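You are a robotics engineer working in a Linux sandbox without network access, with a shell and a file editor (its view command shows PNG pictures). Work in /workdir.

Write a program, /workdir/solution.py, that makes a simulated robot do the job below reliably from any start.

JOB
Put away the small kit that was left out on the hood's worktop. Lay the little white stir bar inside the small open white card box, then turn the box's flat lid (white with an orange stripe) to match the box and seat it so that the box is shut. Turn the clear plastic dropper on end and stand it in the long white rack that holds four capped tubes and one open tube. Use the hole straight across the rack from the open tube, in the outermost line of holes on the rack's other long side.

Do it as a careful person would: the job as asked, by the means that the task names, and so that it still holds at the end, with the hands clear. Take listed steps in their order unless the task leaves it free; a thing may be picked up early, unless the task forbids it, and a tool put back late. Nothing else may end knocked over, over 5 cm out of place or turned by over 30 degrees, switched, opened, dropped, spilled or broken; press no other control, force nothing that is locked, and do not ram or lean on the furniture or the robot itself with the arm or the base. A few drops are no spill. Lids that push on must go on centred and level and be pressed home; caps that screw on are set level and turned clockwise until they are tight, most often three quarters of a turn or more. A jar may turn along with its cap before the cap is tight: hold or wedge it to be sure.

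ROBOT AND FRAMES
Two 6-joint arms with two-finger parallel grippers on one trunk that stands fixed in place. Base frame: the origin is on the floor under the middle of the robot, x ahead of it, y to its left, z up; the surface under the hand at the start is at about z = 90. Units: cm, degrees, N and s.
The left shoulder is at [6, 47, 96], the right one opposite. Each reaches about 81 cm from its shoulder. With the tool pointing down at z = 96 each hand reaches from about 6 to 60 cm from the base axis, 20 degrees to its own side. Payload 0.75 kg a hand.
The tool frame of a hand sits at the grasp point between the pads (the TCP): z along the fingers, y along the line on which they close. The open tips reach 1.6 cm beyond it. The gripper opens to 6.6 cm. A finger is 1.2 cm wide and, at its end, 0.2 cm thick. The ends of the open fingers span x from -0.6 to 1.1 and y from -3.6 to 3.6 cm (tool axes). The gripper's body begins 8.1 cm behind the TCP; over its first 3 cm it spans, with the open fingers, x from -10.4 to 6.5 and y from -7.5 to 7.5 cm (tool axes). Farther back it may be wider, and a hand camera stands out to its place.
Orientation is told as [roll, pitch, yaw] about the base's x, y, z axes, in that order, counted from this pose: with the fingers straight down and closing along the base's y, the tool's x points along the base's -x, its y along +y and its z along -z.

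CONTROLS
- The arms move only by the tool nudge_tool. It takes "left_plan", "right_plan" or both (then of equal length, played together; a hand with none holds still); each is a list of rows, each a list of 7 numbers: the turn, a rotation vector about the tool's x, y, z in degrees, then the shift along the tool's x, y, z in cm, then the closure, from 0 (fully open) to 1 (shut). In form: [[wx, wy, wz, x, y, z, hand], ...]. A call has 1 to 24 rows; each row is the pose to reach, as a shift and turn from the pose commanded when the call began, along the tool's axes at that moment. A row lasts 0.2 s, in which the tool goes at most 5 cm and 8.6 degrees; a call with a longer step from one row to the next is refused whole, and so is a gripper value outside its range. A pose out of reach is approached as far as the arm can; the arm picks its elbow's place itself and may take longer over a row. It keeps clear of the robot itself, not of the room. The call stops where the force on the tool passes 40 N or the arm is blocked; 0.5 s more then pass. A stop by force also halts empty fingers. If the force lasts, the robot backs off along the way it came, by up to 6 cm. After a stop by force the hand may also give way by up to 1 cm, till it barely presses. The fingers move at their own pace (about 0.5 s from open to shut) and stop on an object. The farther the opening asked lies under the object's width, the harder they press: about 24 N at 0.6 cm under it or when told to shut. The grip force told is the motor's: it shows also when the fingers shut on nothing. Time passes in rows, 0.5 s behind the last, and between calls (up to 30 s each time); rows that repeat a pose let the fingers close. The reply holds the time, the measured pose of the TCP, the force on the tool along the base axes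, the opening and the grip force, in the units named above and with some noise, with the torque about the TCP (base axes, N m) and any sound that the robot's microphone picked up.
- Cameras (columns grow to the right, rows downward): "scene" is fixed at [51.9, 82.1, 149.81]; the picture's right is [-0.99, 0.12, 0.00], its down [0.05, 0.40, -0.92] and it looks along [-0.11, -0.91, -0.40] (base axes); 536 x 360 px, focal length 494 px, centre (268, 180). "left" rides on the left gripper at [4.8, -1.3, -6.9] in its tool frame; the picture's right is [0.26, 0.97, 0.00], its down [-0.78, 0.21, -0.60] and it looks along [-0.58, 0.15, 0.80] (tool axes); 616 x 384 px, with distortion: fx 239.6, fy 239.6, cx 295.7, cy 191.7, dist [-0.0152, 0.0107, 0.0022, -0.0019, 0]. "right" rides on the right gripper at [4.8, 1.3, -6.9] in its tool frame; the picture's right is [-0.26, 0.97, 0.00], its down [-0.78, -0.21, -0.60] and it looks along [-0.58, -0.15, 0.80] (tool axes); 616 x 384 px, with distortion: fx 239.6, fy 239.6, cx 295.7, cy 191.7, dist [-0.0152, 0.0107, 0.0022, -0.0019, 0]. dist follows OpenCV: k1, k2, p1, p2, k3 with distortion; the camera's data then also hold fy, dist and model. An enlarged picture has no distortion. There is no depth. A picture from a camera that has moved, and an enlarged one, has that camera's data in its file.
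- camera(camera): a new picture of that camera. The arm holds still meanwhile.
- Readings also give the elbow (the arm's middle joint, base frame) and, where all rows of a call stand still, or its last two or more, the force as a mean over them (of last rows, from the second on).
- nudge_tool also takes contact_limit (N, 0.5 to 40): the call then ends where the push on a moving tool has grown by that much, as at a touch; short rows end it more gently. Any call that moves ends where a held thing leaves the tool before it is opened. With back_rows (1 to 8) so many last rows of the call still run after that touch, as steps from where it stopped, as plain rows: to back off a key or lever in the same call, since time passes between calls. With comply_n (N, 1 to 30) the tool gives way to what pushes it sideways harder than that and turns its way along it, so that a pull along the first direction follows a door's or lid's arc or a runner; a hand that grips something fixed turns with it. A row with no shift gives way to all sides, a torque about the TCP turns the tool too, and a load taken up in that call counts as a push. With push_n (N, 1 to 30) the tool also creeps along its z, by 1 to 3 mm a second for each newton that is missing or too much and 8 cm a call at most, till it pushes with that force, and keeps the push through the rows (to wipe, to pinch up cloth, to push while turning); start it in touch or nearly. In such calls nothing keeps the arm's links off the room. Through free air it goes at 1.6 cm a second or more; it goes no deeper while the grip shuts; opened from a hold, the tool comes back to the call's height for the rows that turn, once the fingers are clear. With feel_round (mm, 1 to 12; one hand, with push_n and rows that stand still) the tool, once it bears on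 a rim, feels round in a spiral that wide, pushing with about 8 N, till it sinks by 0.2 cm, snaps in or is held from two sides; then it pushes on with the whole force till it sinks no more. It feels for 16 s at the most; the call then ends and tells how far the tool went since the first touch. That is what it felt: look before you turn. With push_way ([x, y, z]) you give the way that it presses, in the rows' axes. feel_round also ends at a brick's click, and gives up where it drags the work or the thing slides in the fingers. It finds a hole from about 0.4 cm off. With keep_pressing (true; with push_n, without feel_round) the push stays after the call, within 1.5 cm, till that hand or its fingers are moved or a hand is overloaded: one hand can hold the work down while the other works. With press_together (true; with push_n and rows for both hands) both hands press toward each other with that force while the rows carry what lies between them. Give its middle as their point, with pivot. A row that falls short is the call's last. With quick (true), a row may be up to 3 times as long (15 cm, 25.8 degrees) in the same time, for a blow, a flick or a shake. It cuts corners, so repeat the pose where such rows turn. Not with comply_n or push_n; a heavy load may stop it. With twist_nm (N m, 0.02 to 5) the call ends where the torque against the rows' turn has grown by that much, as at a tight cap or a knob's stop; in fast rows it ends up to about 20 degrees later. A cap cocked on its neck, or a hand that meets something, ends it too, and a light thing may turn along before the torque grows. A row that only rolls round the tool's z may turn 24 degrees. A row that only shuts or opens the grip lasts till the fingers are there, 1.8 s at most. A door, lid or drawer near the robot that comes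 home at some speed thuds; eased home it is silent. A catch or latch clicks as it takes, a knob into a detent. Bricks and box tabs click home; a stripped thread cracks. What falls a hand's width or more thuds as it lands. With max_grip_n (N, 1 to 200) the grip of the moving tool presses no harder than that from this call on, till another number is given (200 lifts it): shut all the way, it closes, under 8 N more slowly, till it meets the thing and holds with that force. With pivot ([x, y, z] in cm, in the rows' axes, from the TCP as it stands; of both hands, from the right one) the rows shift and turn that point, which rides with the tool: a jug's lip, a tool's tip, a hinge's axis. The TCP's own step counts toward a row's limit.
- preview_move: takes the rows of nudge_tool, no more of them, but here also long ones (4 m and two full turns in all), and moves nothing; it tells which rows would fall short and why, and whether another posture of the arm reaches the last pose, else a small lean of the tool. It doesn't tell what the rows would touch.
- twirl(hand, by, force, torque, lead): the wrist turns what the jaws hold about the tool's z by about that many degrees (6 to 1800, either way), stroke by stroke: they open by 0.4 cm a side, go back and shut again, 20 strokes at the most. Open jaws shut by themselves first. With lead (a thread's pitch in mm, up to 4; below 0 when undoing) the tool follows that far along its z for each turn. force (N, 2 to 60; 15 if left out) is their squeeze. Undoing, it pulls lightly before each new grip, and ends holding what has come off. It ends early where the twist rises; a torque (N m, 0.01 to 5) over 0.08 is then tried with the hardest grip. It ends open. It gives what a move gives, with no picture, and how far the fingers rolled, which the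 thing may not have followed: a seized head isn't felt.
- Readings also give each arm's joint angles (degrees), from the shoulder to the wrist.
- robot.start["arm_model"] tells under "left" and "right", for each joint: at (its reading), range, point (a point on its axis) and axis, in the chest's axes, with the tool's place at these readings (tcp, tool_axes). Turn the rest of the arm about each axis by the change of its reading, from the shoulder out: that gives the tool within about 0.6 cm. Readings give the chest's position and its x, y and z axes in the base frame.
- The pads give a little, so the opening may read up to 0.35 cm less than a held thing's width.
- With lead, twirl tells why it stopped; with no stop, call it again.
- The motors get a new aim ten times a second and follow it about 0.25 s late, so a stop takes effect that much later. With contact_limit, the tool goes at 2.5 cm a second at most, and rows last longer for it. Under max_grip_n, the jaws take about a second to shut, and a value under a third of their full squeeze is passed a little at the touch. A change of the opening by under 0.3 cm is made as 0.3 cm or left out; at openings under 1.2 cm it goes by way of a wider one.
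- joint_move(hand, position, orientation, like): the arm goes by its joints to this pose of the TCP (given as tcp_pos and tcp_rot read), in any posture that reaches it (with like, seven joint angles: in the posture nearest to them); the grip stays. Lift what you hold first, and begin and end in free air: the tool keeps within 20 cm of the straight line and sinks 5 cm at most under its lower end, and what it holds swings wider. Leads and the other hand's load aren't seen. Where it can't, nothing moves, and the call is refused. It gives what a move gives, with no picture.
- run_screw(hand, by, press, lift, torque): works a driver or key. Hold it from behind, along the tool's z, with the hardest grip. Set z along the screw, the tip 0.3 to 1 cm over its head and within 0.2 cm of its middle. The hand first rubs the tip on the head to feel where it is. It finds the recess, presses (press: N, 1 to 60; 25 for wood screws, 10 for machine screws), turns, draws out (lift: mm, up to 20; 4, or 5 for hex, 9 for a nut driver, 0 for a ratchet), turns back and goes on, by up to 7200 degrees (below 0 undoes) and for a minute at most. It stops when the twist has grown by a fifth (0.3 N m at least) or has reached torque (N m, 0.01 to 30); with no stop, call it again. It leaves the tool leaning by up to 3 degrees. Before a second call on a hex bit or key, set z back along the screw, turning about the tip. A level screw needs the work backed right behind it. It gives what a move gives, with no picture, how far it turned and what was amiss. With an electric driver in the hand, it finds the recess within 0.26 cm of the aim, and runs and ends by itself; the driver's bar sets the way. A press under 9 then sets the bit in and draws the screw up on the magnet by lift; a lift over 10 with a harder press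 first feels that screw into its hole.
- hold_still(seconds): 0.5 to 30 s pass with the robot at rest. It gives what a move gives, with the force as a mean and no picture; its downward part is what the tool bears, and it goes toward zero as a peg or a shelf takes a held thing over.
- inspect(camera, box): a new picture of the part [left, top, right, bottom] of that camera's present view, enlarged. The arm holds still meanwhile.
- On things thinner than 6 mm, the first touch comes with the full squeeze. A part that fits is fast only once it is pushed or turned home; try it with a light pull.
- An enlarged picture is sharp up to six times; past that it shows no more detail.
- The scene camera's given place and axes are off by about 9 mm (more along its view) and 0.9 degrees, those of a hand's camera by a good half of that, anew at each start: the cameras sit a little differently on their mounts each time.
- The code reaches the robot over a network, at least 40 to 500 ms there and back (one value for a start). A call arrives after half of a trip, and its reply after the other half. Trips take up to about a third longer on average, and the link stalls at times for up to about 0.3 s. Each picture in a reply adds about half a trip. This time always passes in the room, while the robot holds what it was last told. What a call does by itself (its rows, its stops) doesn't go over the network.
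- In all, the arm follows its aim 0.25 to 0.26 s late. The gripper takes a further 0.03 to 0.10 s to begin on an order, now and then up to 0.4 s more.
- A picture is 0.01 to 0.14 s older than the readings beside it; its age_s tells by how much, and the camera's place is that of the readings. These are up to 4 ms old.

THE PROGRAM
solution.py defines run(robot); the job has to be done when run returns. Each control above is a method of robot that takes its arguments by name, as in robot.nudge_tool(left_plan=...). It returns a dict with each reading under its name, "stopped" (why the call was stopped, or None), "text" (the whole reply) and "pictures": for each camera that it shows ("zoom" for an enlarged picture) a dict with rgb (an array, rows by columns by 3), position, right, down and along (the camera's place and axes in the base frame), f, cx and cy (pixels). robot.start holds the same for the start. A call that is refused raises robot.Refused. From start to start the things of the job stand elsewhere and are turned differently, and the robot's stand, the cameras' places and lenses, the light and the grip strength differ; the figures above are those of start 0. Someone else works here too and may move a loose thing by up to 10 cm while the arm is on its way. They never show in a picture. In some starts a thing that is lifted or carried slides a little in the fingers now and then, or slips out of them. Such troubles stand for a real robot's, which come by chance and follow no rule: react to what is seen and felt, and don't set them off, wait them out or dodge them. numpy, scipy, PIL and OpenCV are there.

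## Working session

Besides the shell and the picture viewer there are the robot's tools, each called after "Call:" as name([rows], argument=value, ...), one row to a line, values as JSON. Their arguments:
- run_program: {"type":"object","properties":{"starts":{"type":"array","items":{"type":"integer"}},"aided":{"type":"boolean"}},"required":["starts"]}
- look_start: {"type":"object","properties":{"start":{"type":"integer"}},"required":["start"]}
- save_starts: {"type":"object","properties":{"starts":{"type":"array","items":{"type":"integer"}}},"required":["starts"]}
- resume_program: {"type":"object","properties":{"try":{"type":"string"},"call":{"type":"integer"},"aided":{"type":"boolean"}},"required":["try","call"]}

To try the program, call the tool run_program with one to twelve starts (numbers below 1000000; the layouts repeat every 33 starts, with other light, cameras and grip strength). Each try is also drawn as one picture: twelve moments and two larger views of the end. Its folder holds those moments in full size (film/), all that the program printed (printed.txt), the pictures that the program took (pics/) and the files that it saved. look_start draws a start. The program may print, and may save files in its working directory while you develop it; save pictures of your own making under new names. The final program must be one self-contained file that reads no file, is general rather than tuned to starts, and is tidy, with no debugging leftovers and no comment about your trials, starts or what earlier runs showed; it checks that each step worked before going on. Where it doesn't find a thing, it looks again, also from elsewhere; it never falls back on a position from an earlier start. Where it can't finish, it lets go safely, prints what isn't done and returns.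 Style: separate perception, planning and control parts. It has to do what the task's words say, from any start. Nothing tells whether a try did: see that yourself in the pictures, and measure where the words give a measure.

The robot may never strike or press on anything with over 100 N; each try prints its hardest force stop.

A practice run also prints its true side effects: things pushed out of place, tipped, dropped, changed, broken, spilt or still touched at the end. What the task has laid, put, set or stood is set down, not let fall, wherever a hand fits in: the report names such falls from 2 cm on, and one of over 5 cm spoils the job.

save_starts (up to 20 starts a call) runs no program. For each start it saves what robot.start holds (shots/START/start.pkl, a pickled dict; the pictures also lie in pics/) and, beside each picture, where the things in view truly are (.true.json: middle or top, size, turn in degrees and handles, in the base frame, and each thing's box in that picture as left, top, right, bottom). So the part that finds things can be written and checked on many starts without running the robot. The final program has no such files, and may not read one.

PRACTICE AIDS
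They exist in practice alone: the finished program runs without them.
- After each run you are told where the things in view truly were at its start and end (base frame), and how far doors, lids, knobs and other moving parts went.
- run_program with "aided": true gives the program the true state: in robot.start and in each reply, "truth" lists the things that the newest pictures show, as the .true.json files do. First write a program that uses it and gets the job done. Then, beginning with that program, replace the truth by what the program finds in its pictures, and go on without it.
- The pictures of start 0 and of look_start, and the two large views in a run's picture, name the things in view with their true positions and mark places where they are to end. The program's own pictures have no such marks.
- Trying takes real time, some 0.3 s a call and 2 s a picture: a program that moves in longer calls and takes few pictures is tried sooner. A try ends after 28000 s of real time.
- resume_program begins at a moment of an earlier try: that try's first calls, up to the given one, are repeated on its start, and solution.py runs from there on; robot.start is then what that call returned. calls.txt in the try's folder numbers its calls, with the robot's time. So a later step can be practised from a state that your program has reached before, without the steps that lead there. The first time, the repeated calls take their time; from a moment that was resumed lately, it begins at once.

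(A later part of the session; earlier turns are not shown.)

```bash
cd /workdir && cat src/p7_job.py
```

```text
# ----------------------------------------------------------------------------------------------
# The job: looking, picking, placing and checking
# ----------------------------------------------------------------------------------------------

class Load(NamedTuple):
    """A thing in the fingers: its pose in the tool's frame, and the opening that it keeps."""
    shape: Shape
    pose: np.ndarray
    width: float

    def too_deep(self):
        """Whether the fingertips stand out so far under the lid that they would land on the box's rim."""
        tips = np.r_[finger(self.width, -1), finger(self.width, 1)]
        return self.shape is LID and apply(inverse(self.pose), tips)[:, 2].min() < -0.45


class Job:
    PATIENCE = 14

    def __init__(self, robot):
        self.pictures = {name: Picture(data) for name, data in robot.start["pictures"].items()}
        self.arms = {side: Arm(robot, self.first_estimate(robot.start, side)) for side in ("left", "right")}
        self.robot, self.looks, self.box_moves = robot, [], []
        self.misses = self.setbacks = 0
        self.arm = self.cameras = self.world = self.planner = self.load = None

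    def first_estimate(self, start, side):
        picture = self.pictures[side]
        estimate = Estimate(Kinematics(start, side), inverse(read_pose(start, side)) @ picture.told,
                            self.pictures["scene"].told)
        estimate.fingers = trace_fingers(picture, estimate.mount(), FULL_OPENING, search=True)
        estimate.solve()
        return estimate

    def find_hood(self):
        """Find the hood in the first pictures, or else with the arms drawn back out of the way."""
        hood = Hood.find(list(self.pictures.values()), 3.0)
        for fold in (HALF_FOLDED, FOLDED):
            if hood is None:
                for arm in self.arms.values():
                    arm.follow([[arm.joints[0], *fold, arm.joints[5]]])
                cameras = [Cameras(self.robot, arm.estimate) for arm in self.arms.values()]
                hood = Hood.find([cameras[0].scene()] + [camera.hand() for camera in cameras], 3.0)
        if hood is None:
            raise Missing("the hood's hotplate was not found")
        return hood

    def prepare(self):
        """Choose the arm that is nearer to the work, and fold the other one away."""
        for arm in self.arms.values():
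            arm.synchronise()
        hood = self.find_hood()
        idle, busy = ("right", "left") if hood.area()[:, 1].mean() > 25 else ("left", "right")
        self.arm, self.world = self.arms[idle], World(self.arms[idle].estimate, hood)
        self.fold()
        self.arm, self.world = self.arms[busy], World(self.arms[busy].estimate, hood)
        self.cameras = Cameras(self.robot, self.arm.estimate)
        self.planner = Planner(self.arm.kinematics, self.world)

    def survey(self):
        """Find all the things, and look at them closely enough to learn the arm's errors."""
        self.find(*self.world.missing)
        for shape in (RACK, RACK, DROPPER, LID, BOX):
            self.study(shape)

    # Moving

    def space(self, empty_opening=None):
        kinematics, solids = self.arm.kinematics, self.world.solids()
        if self.load is None:
            return Space(kinematics, solids, empty_opening or self.arm.opening)
        return Space(kinematics, solids, self.arm.opening, apply(self.load.pose, self.load.shape.cloud()))

    def travel(self, posture):
        space, here = self.space(), self.arm.joints
        low = space.low_route(here, posture) if self.load else None
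        way = space.route(here, posture) if low is None else low
        if way is None:
            raise Trouble("no free way was found")
        print("travel", "low" if low is not None else len(way))
        self.arm.follow(way[1:], pace=1.8 if self.load else 2.5, corners=low is None)

    def go(self, tool):
        self.travel(self.arm.kinematics.solve(tool))

    def fold(self):
        waist, *_, roll = self.arm.joints
        self.travel(np.array([waist, *FOLDED, np.clip(roll, -90, 90)]))

    # Looking

    def lens(self):
        """The hand camera as it sits on the tool."""
        lens = copy.copy(self.pictures[self.arm.side])
        lens.pose, lens.free = self.arm.estimate.mount(), np.ones_like(lens.free)
        return lens

    def unloaded(self, picture):
        """The picture without the part that shows the load."""
        if self.load is None:
            return picture
        return picture.without([solid.cloud(1.2) for solid in
                                self.load.shape.solids(self.arm.tool @ self.load.pose)])

    def observe(self, shape):
        """Update the world from where the hand is, and tell whether the thing was seen."""
        picture = self.cameras.hand()
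        seen = self.world.follow(self.unloaded(picture))
        if shape in self.world.stays:
            enlarged = self.cameras.closer(picture, apply(self.world.pose(shape), shape.corners()))
            seen += self.world.follow(self.unloaded(enlarged), [shape]) if enlarged else []
        return shape in seen

    def face(self, points, distance):
        """Bring the hand camera to a fresh view of the points."""
        posture = plan_look(self.space(FULL_OPENING), self.lens(), points, self.arm.joints, distance,
                            self.looks[-6:])
        self.looks.append(posture)
        self.travel(posture)
        if self.load is None:
            self.arm.grip(FULL_OPENING)

    def study(self, shape):
        self.find(shape)
        self.face(apply(self.world.pose(shape), shape.corners()), 20.0 if shape is RACK else 17.0)
        return self.observe(shape)

    def scan(self, patches, distance):
        """Look at these patches of the worktop, and take up missing things that show there."""
        world, pictures = self.world, []
        for points in patches:
            self.face(points, distance)
            picture = self.cameras.hand()
            enlarged = picture.glared(points) and self.cameras.closer(picture, points)
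            pictures.append(self.unloaded(enlarged or picture))
            world.follow(pictures[-1])
        world.search(pictures, [LID, RACK, BOX])
        if world.hood.doubt:
            world.hood = Hood.find([world.estimate.aim(p) for p in pictures], 0.0, world.hood.pose) or world.hood
        world.search(pictures)

    def find(self, *needed):
        """Look for missing things near their last places, then all over, until the needed are found."""
        world = self.world
        for shape in list(world.missing):
            if shape in world.last_seen and shape in world.missing:
                around = apply(world.last_seen.pop(shape), grid([-6, 0, 6], [-6, 0, 6], [0]))
                self.scan([around, around], 20.0)
        for _ in range(3):
            if set(needed) & set(world.missing):
                self.scan(world.hood.patches(with_rack=RACK in world.missing), 24.0)
        for shape in set(needed) & set(world.missing):
            raise Missing(f"the {shape.name} was not found")

    def confirm(self, shape):
        """See the thing from here or from a better place, or else count it as missing."""
        world = self.world
        for look in (self.observe, self.study):
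            if shape in world.missing or look(shape):
                return
        if shape in world.stays:
            world.lose(shape, world.pose(shape))

    def box_is_filled(self):
        for _ in range(2):
            if self.study(BOX):
                box, picture = self.world.pose(BOX), self.cameras.hand()
                if BOX.holds_bar(self.cameras.closer(picture, apply(box, BOX.corners())) or picture, box):
                    return True
        return False

    def dropper_stands(self):
        """Look for the dropper in its hole, from here and then from other places."""
        world = self.world
        self.find(RACK)
        hole = world.hole()
        world.extras = [Solid(pose(None, hole), (0, 0, DROPPER.size[0]), (1.0, 2.5), 0.5)]
        for look in range(4):
            if look:
                self.face(hole + grid([-3, 3], [-3, 3], [5, 15]), 18.0)
            picture = self.cameras.hand().without([solid.cloud() for solid in RACK.solids(world.pose(RACK))])
            if DROPPER.stands(picture, hole):
                return True
        return False

    def watch_load(self, just_lifted=False):
        """Check that the load is still held, and measure how it sits in the fingers."""
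        shape, held, width = self.load
        if self.arm.opening < 0.5 * width:
            raise Trouble(f"the {shape.name} has left the fingers")
        if shape is LID or (shape is DROPPER and just_lifted):
            picture = self.cameras.hand()
            picture.pose = self.arm.estimate.mount()
            measure = trace_held_lid if shape is LID else trace_held_dropper
            self.load = Load(shape, measure(picture, held), width)

    # Picking and placing

    def near_to_pick(self, shape, place):
        """Bring the fingers over the thing, with a last look at it, and return the grip to use."""
        arm, world = self.arm, self.world
        for _ in range(5):
            self.find(shape, place.host)
            lying, (_, grip) = world.pose(shape), self.planner.transfer(shape, place, arm.joints)
            if grip is None or world.askew(shape):
                raise Trouble(f"no grip takes the {shape.name} to its place")
            back = -APPROACH * downward(lying @ grip)
            arm.grip(FULL_OPENING if shape in (LID, BOX) else 4.0)
            self.travel(plan_hover(self.space(), self.lens(), apply(lying, shape.corners()),
                                   shifted(lying @ grip, back), arm.tool))
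            self.confirm(shape)
            if world.still(shape, lying):
                arm.grip(GRASPS[shape].opening)
                self.go(shifted(world.pose(shape) @ grip, back))
                self.observe(shape)
                if world.still(shape, lying):
                    return grip
        raise Trouble(f"the {shape.name} could not be seen from close by")

    def pick(self, shape, place):
        """Take the thing with a grip that suits its place; tell whether it lay on the box."""
        self.misses += 1
        arm, world, grasp, grip = self.arm, self.world, GRASPS[shape], self.near_to_pick(shape, place)
        lying, aboard = world.pose(shape), world.aboard(shape)
        goal, way = lying @ grip, downward(lying @ grip)
        for height in (1.8, 0.7) if grasp.on_worktop else (1.8, 0.0):
            self.lower(shifted(goal, -height * way), TIPS)
        height = arm.touch(goal, way, lowest=0.1 if aboard else -1.0) if grasp.on_worktop else 0.0
        print("touch", height, arm.miss(goal))
        if height > 0.6:
            raise Trouble(f"the fingers met something above the {shape.name}")
        if aboard:
            arm.relax()
        world.handled.add(shape)
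        arm.grip(0.0, grasp.force)
        print("width", arm.opening)
        if arm.opening > grasp.widths[1]:
            arm.relax()
            arm.grip(0.0)
            print("Width again", arm.opening)
        if not grasp.widths[0] < arm.opening < grasp.widths[1]:
            arm.grip(grasp.opening)
            world.lose(shape, lying)
            raise Trouble(f"the fingers missed the {shape.name}")
        held = inverse(arm.tool) @ shifted(lying, 0.0 if aboard else height * UP)
        self.load, self.misses = Load(shape, centred(held, apply(grip, TIPS)), arm.opening), 0
        world.remove(shape)
        arm.line(shifted(goal, -(1.2 if aboard else grasp.lift) * way), learn=False)
        self.watch_load(just_lifted=True)
        return aboard

    def lower(self, goal, point):
        """Go down to a tool pose through what should be free air."""
        self.arm.line(goal, learn=False)
        if self.arm.miss(goal, point)[2] < -0.7:
            raise Trouble("the hand was held up on its way down")
        self.arm.settle(goal, point=point)

    def aim_load(self, place, keep=None):
        _, goal = self.planner.placing(self.load.shape, place, inverse(self.load.pose), self.arm.joints, keep)
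        if goal is None:
            raise Trouble(f"the {self.load.shape.name} cannot be brought to its place as it is held")
        return goal

    def near_to_place(self, place):
        """Carry the load over its place, with a last look at both, and return the tool's goal."""
        world, host = self.world, place.host
        if host is None:
            self.go(shifted(self.aim_load(place), place.rise * UP))
            self.watch_load()
            return self.aim_load(place, self.arm.tool)
        for _ in range(5):
            self.find(host)
            standing, goal = world.pose(host), self.aim_load(place)
            self.travel(plan_hover(self.space(), self.lens(), place.landmarks(world),
                                   shifted(goal, place.rise * UP), self.arm.tool))
            self.watch_load()
            self.confirm(host)
            if world.still(host, standing):
                goal = self.aim_load(place, goal)
                self.go(shifted(goal, place.rise * UP))
                self.watch_load()
                self.observe(host)
                if world.still(host, standing):
                    return self.aim_load(place, goal)
        raise Trouble(f"the {host.name} keeps moving")

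    def set_down(self, place, there=False):
        """Carry the load to its place, unless it is there, and lower it; the pose at which it bears."""
        arm = self.arm
        goal = self.aim_load(place, arm.tool) if there else self.near_to_place(place)
        point = apply(self.load.pose, self.load.shape.lead)
        for height in place.steps:
            self.lower(shifted(goal, height * UP), point)
        print("above", arm.miss(goal, point))
        if place.sidestep(self.world).any():
            goal = shifted(goal, place.sidestep(self.world))
            arm.line(shifted(goal, place.steps[-1] * UP), pace=0.2, learn=False)
        height = arm.touch(goal, -UP, point) if place.bears else 0.0
        print("touch", height, arm.miss(goal, point))
        return shifted(goal, height * UP)

    def let_go(self, place, seated):
        """Open the fingers gently and back off."""
        arm, (shape, held, width) = self.arm, self.load
        for opening in (width + 0.4, width + place.release):
            arm.grip(opening)
        self.load, resting = None, place.resting(self.world, seated @ held)
        if resting is not None:
            self.world.put(shape, resting)
        arm.line(shifted(arm.tool, place.retreat(arm.tool)), learn=False)

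    def put(self, place):
        seated = self.set_down(place)
        if place.bears:
            self.arm.relax()
        self.let_go(place, seated)

    def press_home(self, seated):
        """Press the lid down on the box; it snaps as it takes hold."""
        arm = self.arm
        arm.line(shifted(seated, -1.4 * UP), pace=0.3, learn=False)
        print("pressed", arm.miss(seated, self.load.pose[:3, 3]), arm.snapped)
        arm.relax()
        if not arm.snapped:
            raise Trouble("the lid has not snapped home")

    def lay_down(self):
        """Put the load on a free part of the worktop close by."""
        shape, here = self.load.shape, levelled(self.arm.tool @ self.load.pose)
        spots, costs = self.planner.free_spots(shape)
        if self.planner.gap(shape, here) > 0.3:
            spots, costs = np.r_[spots, [here]], np.r_[costs, 0.0]
        self.put(OnTable(shape, spots, costs + abs(difference(spots, here)) @ [0.2, 0.2, 0, 0, 0, 0.02]))

    def recover(self):
        """Get back into free air after a trouble, and keep a load only if it is worth another try."""
        arm, load = self.arm, self.load
        if load and load.shape is LID and arm.snapped:
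            return
        if load and arm.opening < 0.5 * load.width:
            self.world.lose(load.shape, arm.tool @ load.pose)
            self.load = load = None
        arm.rise(7.0 if load and load.shape is DROPPER else 2.5)
        self.setbacks = self.setbacks + 1 if load else 0
        if load:
            self.watch_load()
            if load.shape in (BOX, DROPPER) or self.load.too_deep() or self.setbacks > 2:
                self.lay_down()

    # The three steps

    def make_room(self, steps):
        """Shift the box a little if it lies too awkwardly for the steps to come."""
        world = self.world
        self.find(BOX, *(shape for shape, _ in steps))
        if world.askew(LID) or world.aboard(LID):
            return
        before = world.pose(BOX)
        home = displaced(before, -sum(self.box_moves, np.zeros(6)))
        place = self.planner.box_shift(home, steps, self.arm.joints) if len(self.box_moves) < 3 else None
        if place:
            self.box_moves.append(np.zeros(6))
            self.pick(BOX, place)
            self.put(place)
            self.study(BOX)
            self.box_moves[-1] = difference(world.pose(BOX), before)

    def free_lid(self):
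        """Draw the lid to a better spot if it leans on something or is hard to get at."""
        arm, world = self.arm, self.world
        awkward = (world.askew(LID) or self.misses > 1
                   or self.planner.transfer(LID, OnBox(), arm.joints)[0] > 12 or FORCE_DRAG())
        drag = self.planner.lid_drag(arm.joints) if awkward else None
        if drag is not None:
            print("Drag", drag[1][:3, 3] - drag[0][:3, 3])
            (start, end), lying, self.misses = drag, world.pose(LID), 0
            arm.grip(0.0, GRASPS[LID].force)
            self.go(shifted(start, APPROACH * UP))
            world.handled.add(LID)
            world.lose(LID, shifted(lying, (end - start)[:3, 3] / 2))
            self.lower(shifted(start, 0.8 * UP), TIPS)
            print("touch", arm.touch(start, -UP))
            arm.wipe(start, end, 0.5 + tilt(lying) / 80)
            print("wiped", arm.miss(end))
            arm.rise(APPROACH)

    def lay_bar(self):
        world = self.world
        if self.load is None:
            if BAR in world.handled and BAR in world.missing and self.box_is_filled():
                return world.remove(BAR)
            self.make_room([(BAR, InBox()), (LID, OnBox())])
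            self.pick(BAR, InBox())
        self.put(InBox())
        if not self.box_is_filled():
            world.lose(BAR, self.arm.tool)
            raise Trouble("the stir bar is not in the box")

    def seat_lid(self):
        arm, world, place, there = self.arm, self.world, OnBox(), False
        if self.load is None and not arm.snapped:
            self.find(LID, BOX)
            if not world.aboard(LID):
                self.free_lid()
            self.make_room([(LID, place)])
            there = self.pick(LID, place)
            if self.load.too_deep():
                raise Trouble("the lid sits too deep in the fingers")
        if not arm.snapped:
            self.press_home(self.set_down(place, there))
        if self.load:
            self.let_go(place, arm.tool)
        world.remove(BOX)

    def stand_dropper(self):
        world, place = self.world, InRack()
        if self.load is None:
            if DROPPER in world.handled and DROPPER in world.missing and self.dropper_stands():
                return world.remove(DROPPER)
            self.find(DROPPER, RACK)
            world.extras = []
            cost, _ = self.planner.transfer(DROPPER, place, self.arm.joints)
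            stopover = self.planner.stopover(DROPPER, place, self.arm.joints) if cost > 4 else None
            if stopover and self.planner.transfer(DROPPER, stopover, self.arm.joints)[0] + 1 < cost:
                self.pick(DROPPER, stopover)
                self.put(stopover)
            self.pick(DROPPER, place)
        self.let_go(place, self.set_down(place))
        self.arm.grip(FULL_OPENING)
        if not self.dropper_stands():
            world.lose(DROPPER, self.arm.tool)
            raise Trouble("the dropper does not stand in its hole")

    def withdraw(self):
        """Put down what is still held, and take the arm out of the way."""
        if self.load:
            self.lay_down()
        self.fold()

    def attempt(self, step):
        """Do a step, and try again after a trouble as long as there is patience left."""
        patience = self.PATIENCE
        while True:
            try:
                if patience < self.PATIENCE and self.arm:
                    self.recover()
                return step()
            except Trouble as trouble:
                patience -= self.PATIENCE / 2 if isinstance(trouble, Missing) else 1
                if patience <= 0:
                    raise
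                print(f"Trying again: {trouble}.")


def run(robot):
    job = Job(robot)
    steps = [("laying the stir bar in the box", job.lay_bar),
             ("shutting the box with its lid", job.seat_lid),
             ("standing the dropper in the rack", job.stand_dropper)]
    try:
        job.attempt(job.prepare)
        job.attempt(job.survey)
        while steps:
            job.attempt(steps[0][1])
            del steps[0]
    except Trouble as trouble:
        print(f"Giving up, as {trouble}. Not done: {', '.join(name for name, _ in steps)}.")
    try:
        if job.arm:
            job.attempt(job.withdraw)
    except Trouble as trouble:
        print(f"The arm could not be taken out of the way, as {trouble}.")
```

```bash
cd /workdir && cat src/p5_planning.py
```

```text
# ----------------------------------------------------------------------------------------------
# Planning: free space, ways through it, and the choice of looks, grips and places
# ----------------------------------------------------------------------------------------------

SWING = np.array([0.9, 0.9, 0.6, 0.25, 0.35, 0.15])     # cm of travel to a degree of each joint
FOLDED, HALF_FOLDED = (-45, 115, 0, 110), (-22, 102, 0, 100)
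APPROACH = 3.5

# Balls (x, y, z, radius) round the gripper's rail, its two cameras and the wrist.
PALM = np.array([(0, y, -10.0, 2.3) for y in (-5.6, -2.8, 0, 2.8, 5.6)]
                + [(-8.1, 0, -10.4, 3.0), (-4.5, 0, -11.5, 2.2), (5.2, 1.4, -8, 1.6),
                   (5.2, -1.4, -8, 1.6), (3.2, 0, -9.8, 2.0)]
                + [(0, 0, z, 3.5) for z in (-13.5, -17, -20)])


def finger(opening, side, z=(1.6, 1.1, 0.6, 0.1, -0.4, -1.0, -1.8, -2.7, -3.7, -5.0, -6.5)):
    """Points on the four long edges of one finger."""
    z = np.asarray(z)
    back, front, thick = (np.interp(z, [-6.5, -3.7, -1.0, 1.6], values) for values in
                          ([-2.4, -2.1, -1.1, -0.2], [2.4, 1.9, 1.35, 0.8], [3.3, 2.5, 1.35, 0.2]))
    return np.concatenate([np.c_[x, side * (opening / 2 + y), z]
                           for x in (back, front) for y in (0 * z, thick)])


class Space:
    """Where one arm may be, given the solids, the gripper's opening and the points of a load.

    With `touching`, the fingers may come down to the worktop.
    """
    GAP = 1.3

    def __init__(self, kinematics, solids, opening=FULL_OPENING, load=np.zeros((0, 3)), touching=False):
        self.kinematics, self.solids, self.touching = kinematics, solids, touching
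        self.outlines = [finger(opening, -1), finger(opening, 1), load]
        points = np.concatenate(self.outlines)
        self.balls = np.r_[PALM, np.c_[points, np.zeros(len(points))]]

    def clearance(self, q):
        """The gap between the arm and the nearest solid or the worktop, for each posture."""
        elbow, fore, tool = self.kinematics.chain(q)
        links = [(fore[:, :3, 3], elbow, 3.3), (elbow, self.kinematics.shoulder + 0 * elbow, 3.8)]
        points = np.concatenate([apply(tool, self.balls[:, :3])] + [
            np.linspace(start, end, 9, endpoint=False, axis=1) for start, end, _ in links], 1)
        radii = np.r_[self.balls[:, 3], np.repeat([radius for *_, radius in links], 9)]
        gap = (points[..., 2] - TABLE - np.where(radii > 0, radii + 0.6, -1.0 * self.touching)).min(1)
        for solid in self.solids:
            gap = np.minimum(gap, (solid.distance(points) - radii).min(1))
        return gap

    def exposure(self, tools):
        """How bad a fall of the load would be: worse from higher up, and onto other things."""
        if not len(self.outlines[2]):
            return np.zeros(tools.shape[:-2])
        points = apply(tools, self.outlines[2][::3])
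        below = points * [1, 1, 0] + (TABLE + 0.1) * UP
        over = np.min([solid.distance(below) for solid in self.solids], axis=0) < 0.5
        return 0.3 * (points[..., 2].min(-1) - TABLE) + 3 * over.mean(-1)

    def strain(self, q):
        """How near postures are to a limit or a singularity; infinite if too near."""
        bend = q[..., 2] - self.kinematics.crank
        room = np.stack([(bend - 20) / 18, (q[..., 4] - 15) / 15, (121 - q[..., 4]) / 10,
                         (155 - abs(q[..., 3])) / 45, (166 - abs(q[..., 5])) / 20,
                         (66 - q[..., 1]) / 8, (150 - q[..., 2]) / 15], -1)
        cost = (np.maximum(1 - room, 0) ** 2) @ [3.0, 1.5, 1.0, 1.0, 1.0, 1.0, 1.0]
        return np.where((room > 0).all(-1), cost, np.inf)

    def rank(self, tools, backs, costs, near, count=1):
        """The cheapest tool poses that can be reached in a line from `backs` behind them."""
        backs = np.broadcast_to(backs, (len(tools), 3))
        q = self.kinematics.solve(shifted(tools[:, None], [[0], [0.2], [0.5], [1]] * backs[:, None]))
        costs = (costs + self.strain(q).max(1) + 0.003 * (abs(q[:, -1] - near) @ SWING)
                 + np.where(abs(np.diff(q, axis=1)).max((1, 2)) < 30, 0, np.inf))
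        order = [i for i in np.argsort(costs) if np.isfinite(costs[i])]
        found = []
        for first in range(0, len(order), 100):
            batch = order[first:first + 100]
            if len(found) >= count and costs[batch[0]] > found[count - 1][0]:
                break
            gap = self.clearance(q[batch].reshape(-1, 6)).reshape(len(batch), -1).min(1)
            found += [(costs[i] + 4 * max(0.5 - g, 0) ** 2, i) for i, g in zip(batch, gap) if g > 0]
            found.sort()
        return found[:count]

    def route(self, start, goal):
        """Postures from start to goal with free straight moves between them, or None."""
        ends = np.array([start, goal])
        tools = self.kinematics.forward(ends)
        raised = self.kinematics.solve(np.concatenate(
            [shifted(tools, d * way) for d in (2, 4, 8, 13) for way in (UP, -tools[:, :3, 2])]))
        folded = np.array([[waist, *fold, roll] for waist in np.linspace(start[0], goal[0], 3)
                           for fold in (FOLDED, HALF_FOLDED) for roll in ends[:, 5]])
        rng = np.random.default_rng(0)
        mixed = start + rng.uniform(-0.1, 1.1, (900, 6)) * (goal - start)
        mixed += rng.uniform(0.1, 1, (900, 1)) * rng.normal([0, -18, 18, 0, 0, 0],
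                                                            [12, 14, 18, 20, 18, 30], (900, 6))
        for extra in (raised, np.r_[raised, folded, mixed[:60]], np.r_[raised, folded, mixed[60:300]],
                      np.r_[raised, folded, mixed[300:]]):
            extra = extra[np.isfinite(self.strain(extra))]
            way = self.connect(np.r_[ends, extra[self.clearance(extra) > self.GAP]])
            if way is not None:
                return way
        return None

    def low_route(self, start, goal, count=400):
        """A way of two straight legs on which the load is least exposed, or None."""
        ends, rng = np.array([start, goal]), np.random.default_rng(0)
        first, last = self.kinematics.forward(ends)
        part = rng.uniform(0.0, 0.9, (count, 1))
        rotation = self.kinematics.forward(start + part * (goal - start))[:, :3, :3]
        upward = unit(np.einsum("nij,nj->ni", rotation, (1 - part) * first[2, :3] + part * last[2, :3]))
        righting = unit(np.cross(upward, UP)) * np.degrees(np.arccos(np.clip(upward[:, 2:], -1, 1)))
        vias = pose(from_rotvec(righting) @ rotation, (1 - part) * first[:3, 3] + part * last[:3, 3]
                    + rng.uniform(0, 1, (count, 1)) * rng.normal([0, 0, 1.5], [7, 7, 2], (count, 3)))
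        along = np.linspace(0, 1, 9)[1:, None, None]
        tools = np.concatenate([displaced(first, along * difference(vias, first)),
                                displaced(vias, along * difference(last, vias))])
        q = np.concatenate([np.tile(start, (1, count, 1)), self.kinematics.solve(tools)])
        steps = abs(np.diff(q, axis=0))
        costs = ((steps @ SWING) * (1 + self.exposure(tools))).sum(0) + 10 * self.strain(q[1:]).max(0)
        costs = np.where((steps < 25).all((0, 2)), costs, np.inf)
        for i in np.argsort(costs)[:np.isfinite(costs).sum()]:
            if self.passable(np.linspace(q[:-1, i], q[1:, i], 3, axis=1).reshape(-1, 6), ends):
                return q[:, i]
        return None

    def passable(self, q, ends):
        """Whether these postures keep their distance, which may be less near the ends of their way."""
        places = self.kinematics.forward(ends)[:, :3, 3]
        away = np.linalg.norm(self.kinematics.forward(q)[:, None, :3, 3] - places, axis=2)
        needed = np.minimum(self.GAP, (self.clearance(ends) - 0.3 + 0.15 * away).min(1))
        return all((self.clearance(q[::step]) > needed[::step]).all() for step in (7, 1))

    def connect(self, nodes):
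        """The shortest free way through the nodes from the first to the second, or None."""
        lengths = np.linalg.norm((nodes[:, None] - nodes) * SWING, axis=2)
        lengths = lengths * (1 + lengths / 150) + 6.0

        def free(a, b):
            count = 2 + int(abs(nodes[a] - nodes[b]) @ SWING)
            return self.passable(np.linspace(nodes[a], nodes[b], count), nodes[:2])

        checked = set()
        for _ in range(500):
            distance, before = dijkstra(lengths, indices=0, return_predecessors=True)
            if not np.isfinite(distance[1]):
                break
            way = [1]
            while way[0] != 0:
                way.insert(0, before[way[0]])
            for a, b in zip(way, way[1:]):
                if (a, b) not in checked and not free(a, b):
                    lengths[a, b] = lengths[b, a] = np.inf
                    break
                checked.add((a, b))
            else:
                return nodes[way]
        return None


def best_look(space, lens, tools, costs, points, near):
    """The posture, among these tool poses, from which the hand camera best sees the points."""
    lens = lens.without(space.outlines)
    lens.free = cv2.erode(lens.free, np.ones((15, 15)), borderValue=0)
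    hidden = 1 - lens.shows(apply(inverse(tools), points)).mean(1)
    eyes, centre = apply(tools, lens.eye[None])[:, 0], points.mean(0)
    sight = np.linspace(eyes, centre + 0 * eyes, 10, axis=1)[:, :-2]
    blocked = np.min([s.distance(sight).min(1) + s.margin for s in space.solids], axis=0) < 0.5
    slant = np.degrees(np.arccos(unit(eyes - centre)[:, 2]))
    costs = costs + 10 * hidden + 5 * blocked + (slant / 35) ** 2 + space.exposure(tools)
    found = space.rank(tools, -1.2 * UP, costs, near)
    if not found:
        raise Trouble("no place to look from can be reached")
    return space.kinematics.solve(tools[found[0][1]])


def plan_look(space, lens, points, near, distance, avoid=()):
    """A posture for a look at the points from about that distance, unlike those to avoid."""
    centre = points.mean(0)
    outward = heading(centre - space.kinematics.shoulder)
    swing, lean, spin, ahead, aside, scale = grid(
        [-30, 0, 30], [0, 12, 24, 36, 48], np.arange(-150, 151, 30), [-0.15, -0.35],
        [-0.6, -0.1, 0.4], [0.8, 1.0, 1.3]).T
    rotation = turn(2, outward + swing) @ turn(1, -lean) @ turn(2, spin) @ DOWN
    target = lens.eye + distance * scale[:, None] * unit(np.c_[ahead, aside, np.ones_like(ahead)])
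    tools = pose(rotation, centre - (rotation @ target[..., None])[..., 0])
    wrists, costs = space.kinematics.solve(tools)[:, 3:], 3 * np.log(scale) ** 2
    for other in avoid:
        costs = costs + 1.5 * np.exp(-(np.linalg.norm(wrists - other[3:], axis=1) / 40) ** 2)
    return best_look(space, lens, tools, costs, points, near)


def plan_hover(space, lens, points, goal, here):
    """A posture close to the tool pose `goal`, and turned like it, for a last look at the points."""
    ahead, aside, back, rise = grid([-9, -7, -5, -3, -1.5, 0, 1.5], [-8, -6, -4, -2, 0, 2, 4, 6, 8],
                                    [0, 3, 6, 9], [0.5, 2, 4, 7]).T
    shifts = np.c_[ahead, aside, -back] @ goal[:3, :3].T + rise[:, None] * UP
    tools = shifted(goal, shifts)
    costs = 0.3 * np.linalg.norm(shifts, axis=1)
    if len(space.outlines[2]):
        costs += 0.15 * np.linalg.norm((tools - here)[:, :3, 3], axis=1)
    return best_look(space, lens, tools, costs, points, space.kinematics.solve(goal))


def downward(tools):
    """The steepest way down that stays in the plane between the fingers."""
    across = tools[..., :3, 1]
    return unit(across * across[..., 2:] - UP)


class Grasp:
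    """The ways to pinch a thing across the x of one of its seats, with the fingertips down at it.

    The tool leans along the seat (with its camera uppermost where positive) and rolls round it.
    """

    def __init__(self, widths, opening, force, seats, seat_costs, height, lean, roll, lift=2.5):
        self.widths, self.opening, self.force, self.lift = widths, opening, force, lift
        self.on_worktop = not seats[:, 2, 3].any()
        spin, lean, roll = grid([0, 180], np.arange(-lean, lean + 1, 6), np.arange(-roll, roll + 1, 6)).T
        grips = pose(turn(2, spin) @ turn(0, roll) @ turn(1, lean) @ DOWN, height * UP) @ pose(None, -TIPS)
        lowest = apply(grips, np.r_[finger(opening, -1), finger(opening, 1)])[..., 2].min(1)
        way = downward(grips)
        self.grips = (seats[:, None] @ shifted(grips, way * lowest[:, None] / -way[:, 2:])).reshape(-1, 4, 4)
        self.costs = np.add.outer(seat_costs, (lean / 45) ** 2 + (roll / 12) ** 2).ravel()


def along(*places):
    return pose(None, np.outer(places, X))


WALLS = np.array([pose(turn(2, heading(half)), middle - BOX.WALL / 2 * out + 1.6 * UP)
                  for middle, half, out in sides(*BOX.size[:2])])
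GRASPS = {
    BAR: Grasp((0.6, 1.15), 2.1, 14.0, along(0), [0], 0.5, 42, 30),
    LID: Grasp((3.8, 4.3), 5.4, 14.0, along(0, -0.8, 0.8, -1.6, 1.6), [0, 0.3, 0.3, 1.1, 1.1], 0.15, 48, 0,
               lift=3.6),
    DROPPER: Grasp((0.25, 0.85), 1.7, 12.0, along(1.3, 0.2, -1.0, -2.2, 2.8, 4.2),
                   [0, 0.1, 0.3, 0.5, 0.5, 1], 0.5, 42, 30),
    BOX: Grasp((0.12, 0.55), 1.3, 6.0, WALLS, [0, 0, 0, 0], 0.0, 42, 6, lift=1.4),
}
PRESSES = Grasp((0, 0), 0.0, 0.0, pose(turn(2, np.arange(0, 180, 30))), np.zeros(6), 0.0, 48, 12)


class Place:
    """Where a thing is to be put: in or on its `host`, which it nears from `rise` cm above."""
    host, rise, steps, bears, release = None, 1.7, (0.6,), True, 1.0

    def tools(self, world, grips):
        """For each grip, tool poses that hold the thing in place, and their costs."""
        raise NotImplementedError

    def landmarks(self, world):
        return apply(world.pose(BOX), grid([-4, 0, 4], [-2.5, 0, 2.5], [1.5, 2.7]))

    def resting(self, world, T):
        """Where a thing that is let go in pose T comes to lie."""
        return levelled(T)

    def retreat(self, tool):
        return -APPROACH * downward(tool)

    def sidestep(self, world):
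        """A shift made just before the thing touches down."""
        return np.zeros(3)


class InBox(Place):
    """The bar, as low in the box as the fingers fit."""
    host, rise, steps, bears, release = BOX, 2.8, (1.5, 0.0), False, 0.4

    def resting(self, world, T):
        return None

    def tools(self, world, grips):
        yaw, pitch, roll = grid([-20, 0, 20, 160, 180, 200], [-12, 0, 12], np.arange(-48, 49, 8)).T
        goals = pose(turn(2, yaw) @ turn(1, pitch) @ turn(0, roll)) @ inverse(BAR.axis)
        tools = goals @ grips[:, None]
        steps = np.arange(1.6, -2.0, -0.2)
        points = apply(tools, np.concatenate([finger(BAR.size[1] + 0.4, side, steps) for side in (-1, 1)]))
        outside = (abs(points[..., :2]) > np.array(BOX.size[:2]) / 2 - BOX.WALL - 0.15).any(-1)
        needed = (np.where(outside, BOX.size[2] + 0.1, BOX.WALL + 0.1) - points[..., 2]).max(-1)
        resting = BOX.WALL + BAR.size[2] / 2
        height = np.maximum(needed, resting + 0.15 + 1.5 * abs(np.sin(np.radians(pitch))))
        costs = 2 * (height - resting) ** 2 + (wrap(yaw, 180) / 30) ** 2 + (pitch / 20) ** 2
        return (world.pose(BOX) @ shifted(tools, height[..., None] * UP),
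                np.where(height - resting < 1.8, costs, np.inf))


class OnBox(Place):
    """The lid on the box: level, or at need leaning on one side of the rim."""
    host, rise, steps, release = BOX, 1.5, (0.5,), 1.2

    def resting(self, world, T):
        return levelled(T, BOX.size[2])

    def tools(self, world, grips):
        yaw, pitch, roll = grid([0, 180], [-6, 0, 6], np.arange(-18, 19, 3)).T
        pivot = np.c_[np.sign(pitch) * BOX.size[0] / 2, -np.sign(roll) * BOX.size[1] / 2, 0 * yaw]
        goals = (pose(turn(2, yaw), BOX.size[2] * UP) @ pose(turn(1, pitch) @ turn(0, roll), pivot)
                 @ pose(None, -pivot))
        tools = world.pose(BOX) @ goals @ grips[:, None]
        return tools, np.broadcast_to(0.6 * (abs(roll) + abs(pitch)), tools.shape[:2])


class InRack(Place):
    """The dropper, tip down, in the outermost hole across from the open tube.

    It is inclined a little and laid against one corner of the hole, so that it does not tip over.
    """
    host, rise, steps, release = RACK, 6.0, (5.3, 3.9, 2.2, 0.7), 2.8
    CORNER, INCLINE = unit([-1.0, 1.0, 0.0]), 4.0

    def landmarks(self, world):
        return world.hole(RACK.size[2]) + grid([-4, 0, 4], [-1, 3], [0]) @ world.pose(RACK)[:3, :3].T

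    def resting(self, world, T):
        return None

    def retreat(self, tool):
        return -5.0 * tool[:3, 2]

    def sidestep(self, world):
        return 0.5 * world.pose(RACK)[:3, :3] @ self.CORNER

    def tools(self, world, grips):
        upright = (pose(from_rotvec(self.INCLINE * np.cross(UP, unit(self.sidestep(world)))), world.hole())
                   @ pose(turn(2, np.arange(0, 360, 6)) @ turn(1, 90), DROPPER.TIP * UP))
        tools = upright @ inverse(DROPPER.axis) @ grips[:, None]
        dip, camera_below = np.degrees(np.arcsin(-tools[..., 2, 2])), tools[..., 2, 0] < 0
        return tools, np.where(camera_below & (dip > 5), ((dip - 40) / 15) ** 2, np.inf)


class OnTable(Place):
    """Any of these poses on the worktop; a round thing may be rolled about its axis."""

    def __init__(self, shape, spots, costs):
        rolls = np.arange(-24, 25, 12) if isinstance(shape, Rod) else np.zeros(1)
        axis = getattr(shape, "axis", np.eye(4))
        self.spots = (spots[:, None] @ axis @ pose(turn(0, rolls)) @ inverse(axis)).reshape(-1, 4, 4)
        self.costs = np.repeat(costs, len(rolls))

    def tools(self, world, grips):
        tools = self.spots @ grips[:, None]
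        return tools, self.costs + (np.degrees(np.arcsin(tools[..., 2, 1])) / 12) ** 2


class Planner:
    """Chooses grips and places in the world as it is known."""

    def __init__(self, kinematics, world):
        self.kinematics, self.world = kinematics, world

    def space(self, opening, *but):
        return Space(self.kinematics, self.world.solids(*but), opening, touching=True)

    def placing(self, shape, place, grip, near, stay=None):
        """The cheapest tool pose that puts the thing in its place: (cost, pose), or (inf, None)."""
        (tools,), (costs,) = place.tools(self.world, grip[None])
        if stay is not None:
            costs = costs + 0.1 * np.linalg.norm(difference(tools, stay)[:, 3:], axis=1)
        space = self.space(GRASPS[shape].widths[1] + 0.65, shape, None if place.host is RACK else place.host)
        found = space.rank(tools, place.rise * UP, costs, near)
        return (found[0][0], tools[found[0][1]]) if found else (np.inf, None)

    def transfers(self, shape, sources, source_costs, place, near, count=1):
        """The cheapest ways from one of these poses to the place: (cost, source, grip) each."""
        grasp = GRASPS[shape]
        space = self.space(grasp.opening, shape, BOX if self.world.aboard(shape) else None)
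        at_least = np.concatenate([
            (costs + space.strain(self.kinematics.solve(tools))).min(1)
            for tools, costs in (place.tools(self.world, part) for part in np.array_split(grasp.grips, 20))])
        useful = np.argsort(grasp.costs + at_least)[:40 + 2000 // len(sources)]
        picks, at_least = (sources[:, None] @ grasp.grips[useful]).reshape(-1, 4, 4), at_least[useful]
        found = space.rank(picks, -APPROACH * downward(picks),
                           (source_costs[:, None] + grasp.costs[useful] + at_least).ravel(), near,
                           150 + 6 * count)
        ways, extra = {}, {}
        for cost, i in found:
            source, k = divmod(i, len(useful))
            if len(ways) >= count and cost > sorted(ways.values())[count - 1][0]:
                break
            if k not in extra:
                extra[k] = self.placing(shape, place, grasp.grips[useful[k]], near)[0] - at_least[k]
            if cost + extra[k] < ways.get(source, (np.inf,))[0]:
                ways[source] = (cost + extra[k], source, useful[k])
        return sorted(ways.values())[:count]

    def transfer(self, shape, place, near):
        """The cost of taking a thing from where it is to the place, and the grip: or (inf, None)."""
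        ways = self.transfers(shape, self.world.pose(shape)[None], np.zeros(1), place, near)
        return (ways[0][0], GRASPS[shape].grips[ways[0][2]]) if ways else (np.inf, None)

    def gap(self, shape, poses):
        """How far the thing would be from all else in each of these poses."""
        points = apply(poses, shape.cloud())
        return np.min([solid.distance(points).min(-1) for solid in self.world.solids(shape)], axis=0)

    def free_spots(self, shape):
        """Level poses on the worktop where the thing lies well clear of all else, and their costs."""
        (x0, y0), (x1, y1) = self.world.hood.area()
        spots = flat(*grid(np.arange(x0 + 3, x1, 3), np.arange(y0 + 3, y1 - 6, 3), np.arange(0, 360, 15)).T)
        gap = self.gap(shape, spots)
        return spots[gap > 1.5], 0.4 * np.maximum(4.5 - gap[gap > 1.5], 0)

    def stopover(self, shape, place, near):
        """Spots on the worktop from which a second grip takes the thing to its place, or None."""
        spots, costs = self.free_spots(shape)
        ways = self.transfers(shape, spots, costs, place, near, 120)
        if not ways:
            return None
        costs, sources, _ = zip(*ways)
        return OnTable(shape, spots[list(sources)], np.array(costs))

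    def lid_drag(self, near):
        """Tool poses between which shut fingertips draw the lid to where it can be taken, or None."""
        lying, space = self.world.pose(LID), self.space(0.0, LID)
        distance, bearing = grid([2.5, 4.0, 6.0, 9.0], np.arange(0, 360, 30)).T
        shifts = distance[:, None] * turn(2, bearing)[:, :, 0]
        ways = shifted(levelled(lying), np.linspace(0, shifts, 7))
        gaps = self.gap(LID, ways)
        usable = np.flatnonzero((gaps[-1] > 1.0) & (gaps > np.minimum(gaps[0] - 0.1, 0.5)).all(0))
        costs = 0.2 * distance + 0.4 * np.maximum(4.5 - gaps[-1], 0) - 8 * unit(shifts) @ lying[:3, 2]
        low_part = np.r_[np.clip(-6 * lying[2, :2], -1, 1) * [1.2, 0.5], LID.size[2]]
        starts = shifted(PRESSES.grips, apply(lying, low_part))
        sinking = (apply(lying, low_part)[2] - TABLE - LID.size[2]) * UP
        options = self.transfers(LID, ways[-1, usable], costs[usable], OnBox(), near, 8) if len(usable) else []
        for _, source, _ in options:
            ends = shifted(starts, shifts[usable[source]] - sinking)
            q = self.kinematics.solve(ends)
            found = space.rank(starts, APPROACH * UP,
                               np.where(space.clearance(q) > 0, PRESSES.costs + space.strain(q), np.inf), near)
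            if found:
                return starts[found[0][1]], ends[found[0][1]]
        return None

    def box_shift(self, home, steps, near):
        """A small shift of the box that eases these (shape, place) steps enough, or None."""
        def cost(T, shape, place):
            trial = copy.copy(self.world)
            trial.stays = {**self.world.stays, BOX: Stay(BOX, T)}
            if shape is LID:
                trial.stays.pop(BAR, None)
            return min(Planner(self.kinematics, trial).transfer(shape, place, near)[0], 40.0)

        now = self.world.pose(BOX)
        present = [cost(now, *step) for step in steps]
        if present[-1] < 3.5 and present[0] < 7:
            return None
        distance, bearing, yaw = grid([1.8, 3.6], np.arange(0, 360, 30), [-20, 0, 20]).T
        spots = pose(turn(2, yaw) @ home[:3, :3], home[:3, 3] + distance[:, None] * turn(2, bearing)[:, :, 0])
        costs = 0.3 * distance + 0.02 * abs(yaw) + np.where(self.gap(BOX, spots) > 0.4, 0, np.inf)
        for step, count in zip(steps[::-1], (len(spots), 10)):
            kept = [i for i in np.argsort(costs)[:count] if np.isfinite(costs[i])]
            spots, costs = spots[kept], costs[kept] + [cost(T, *step) for T in spots[kept]]
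        place = OnTable(BOX, spots, costs) if len(spots) else None
        return place if place and self.transfer(BOX, place, near)[0] + 1.0 < sum(present) else None
```

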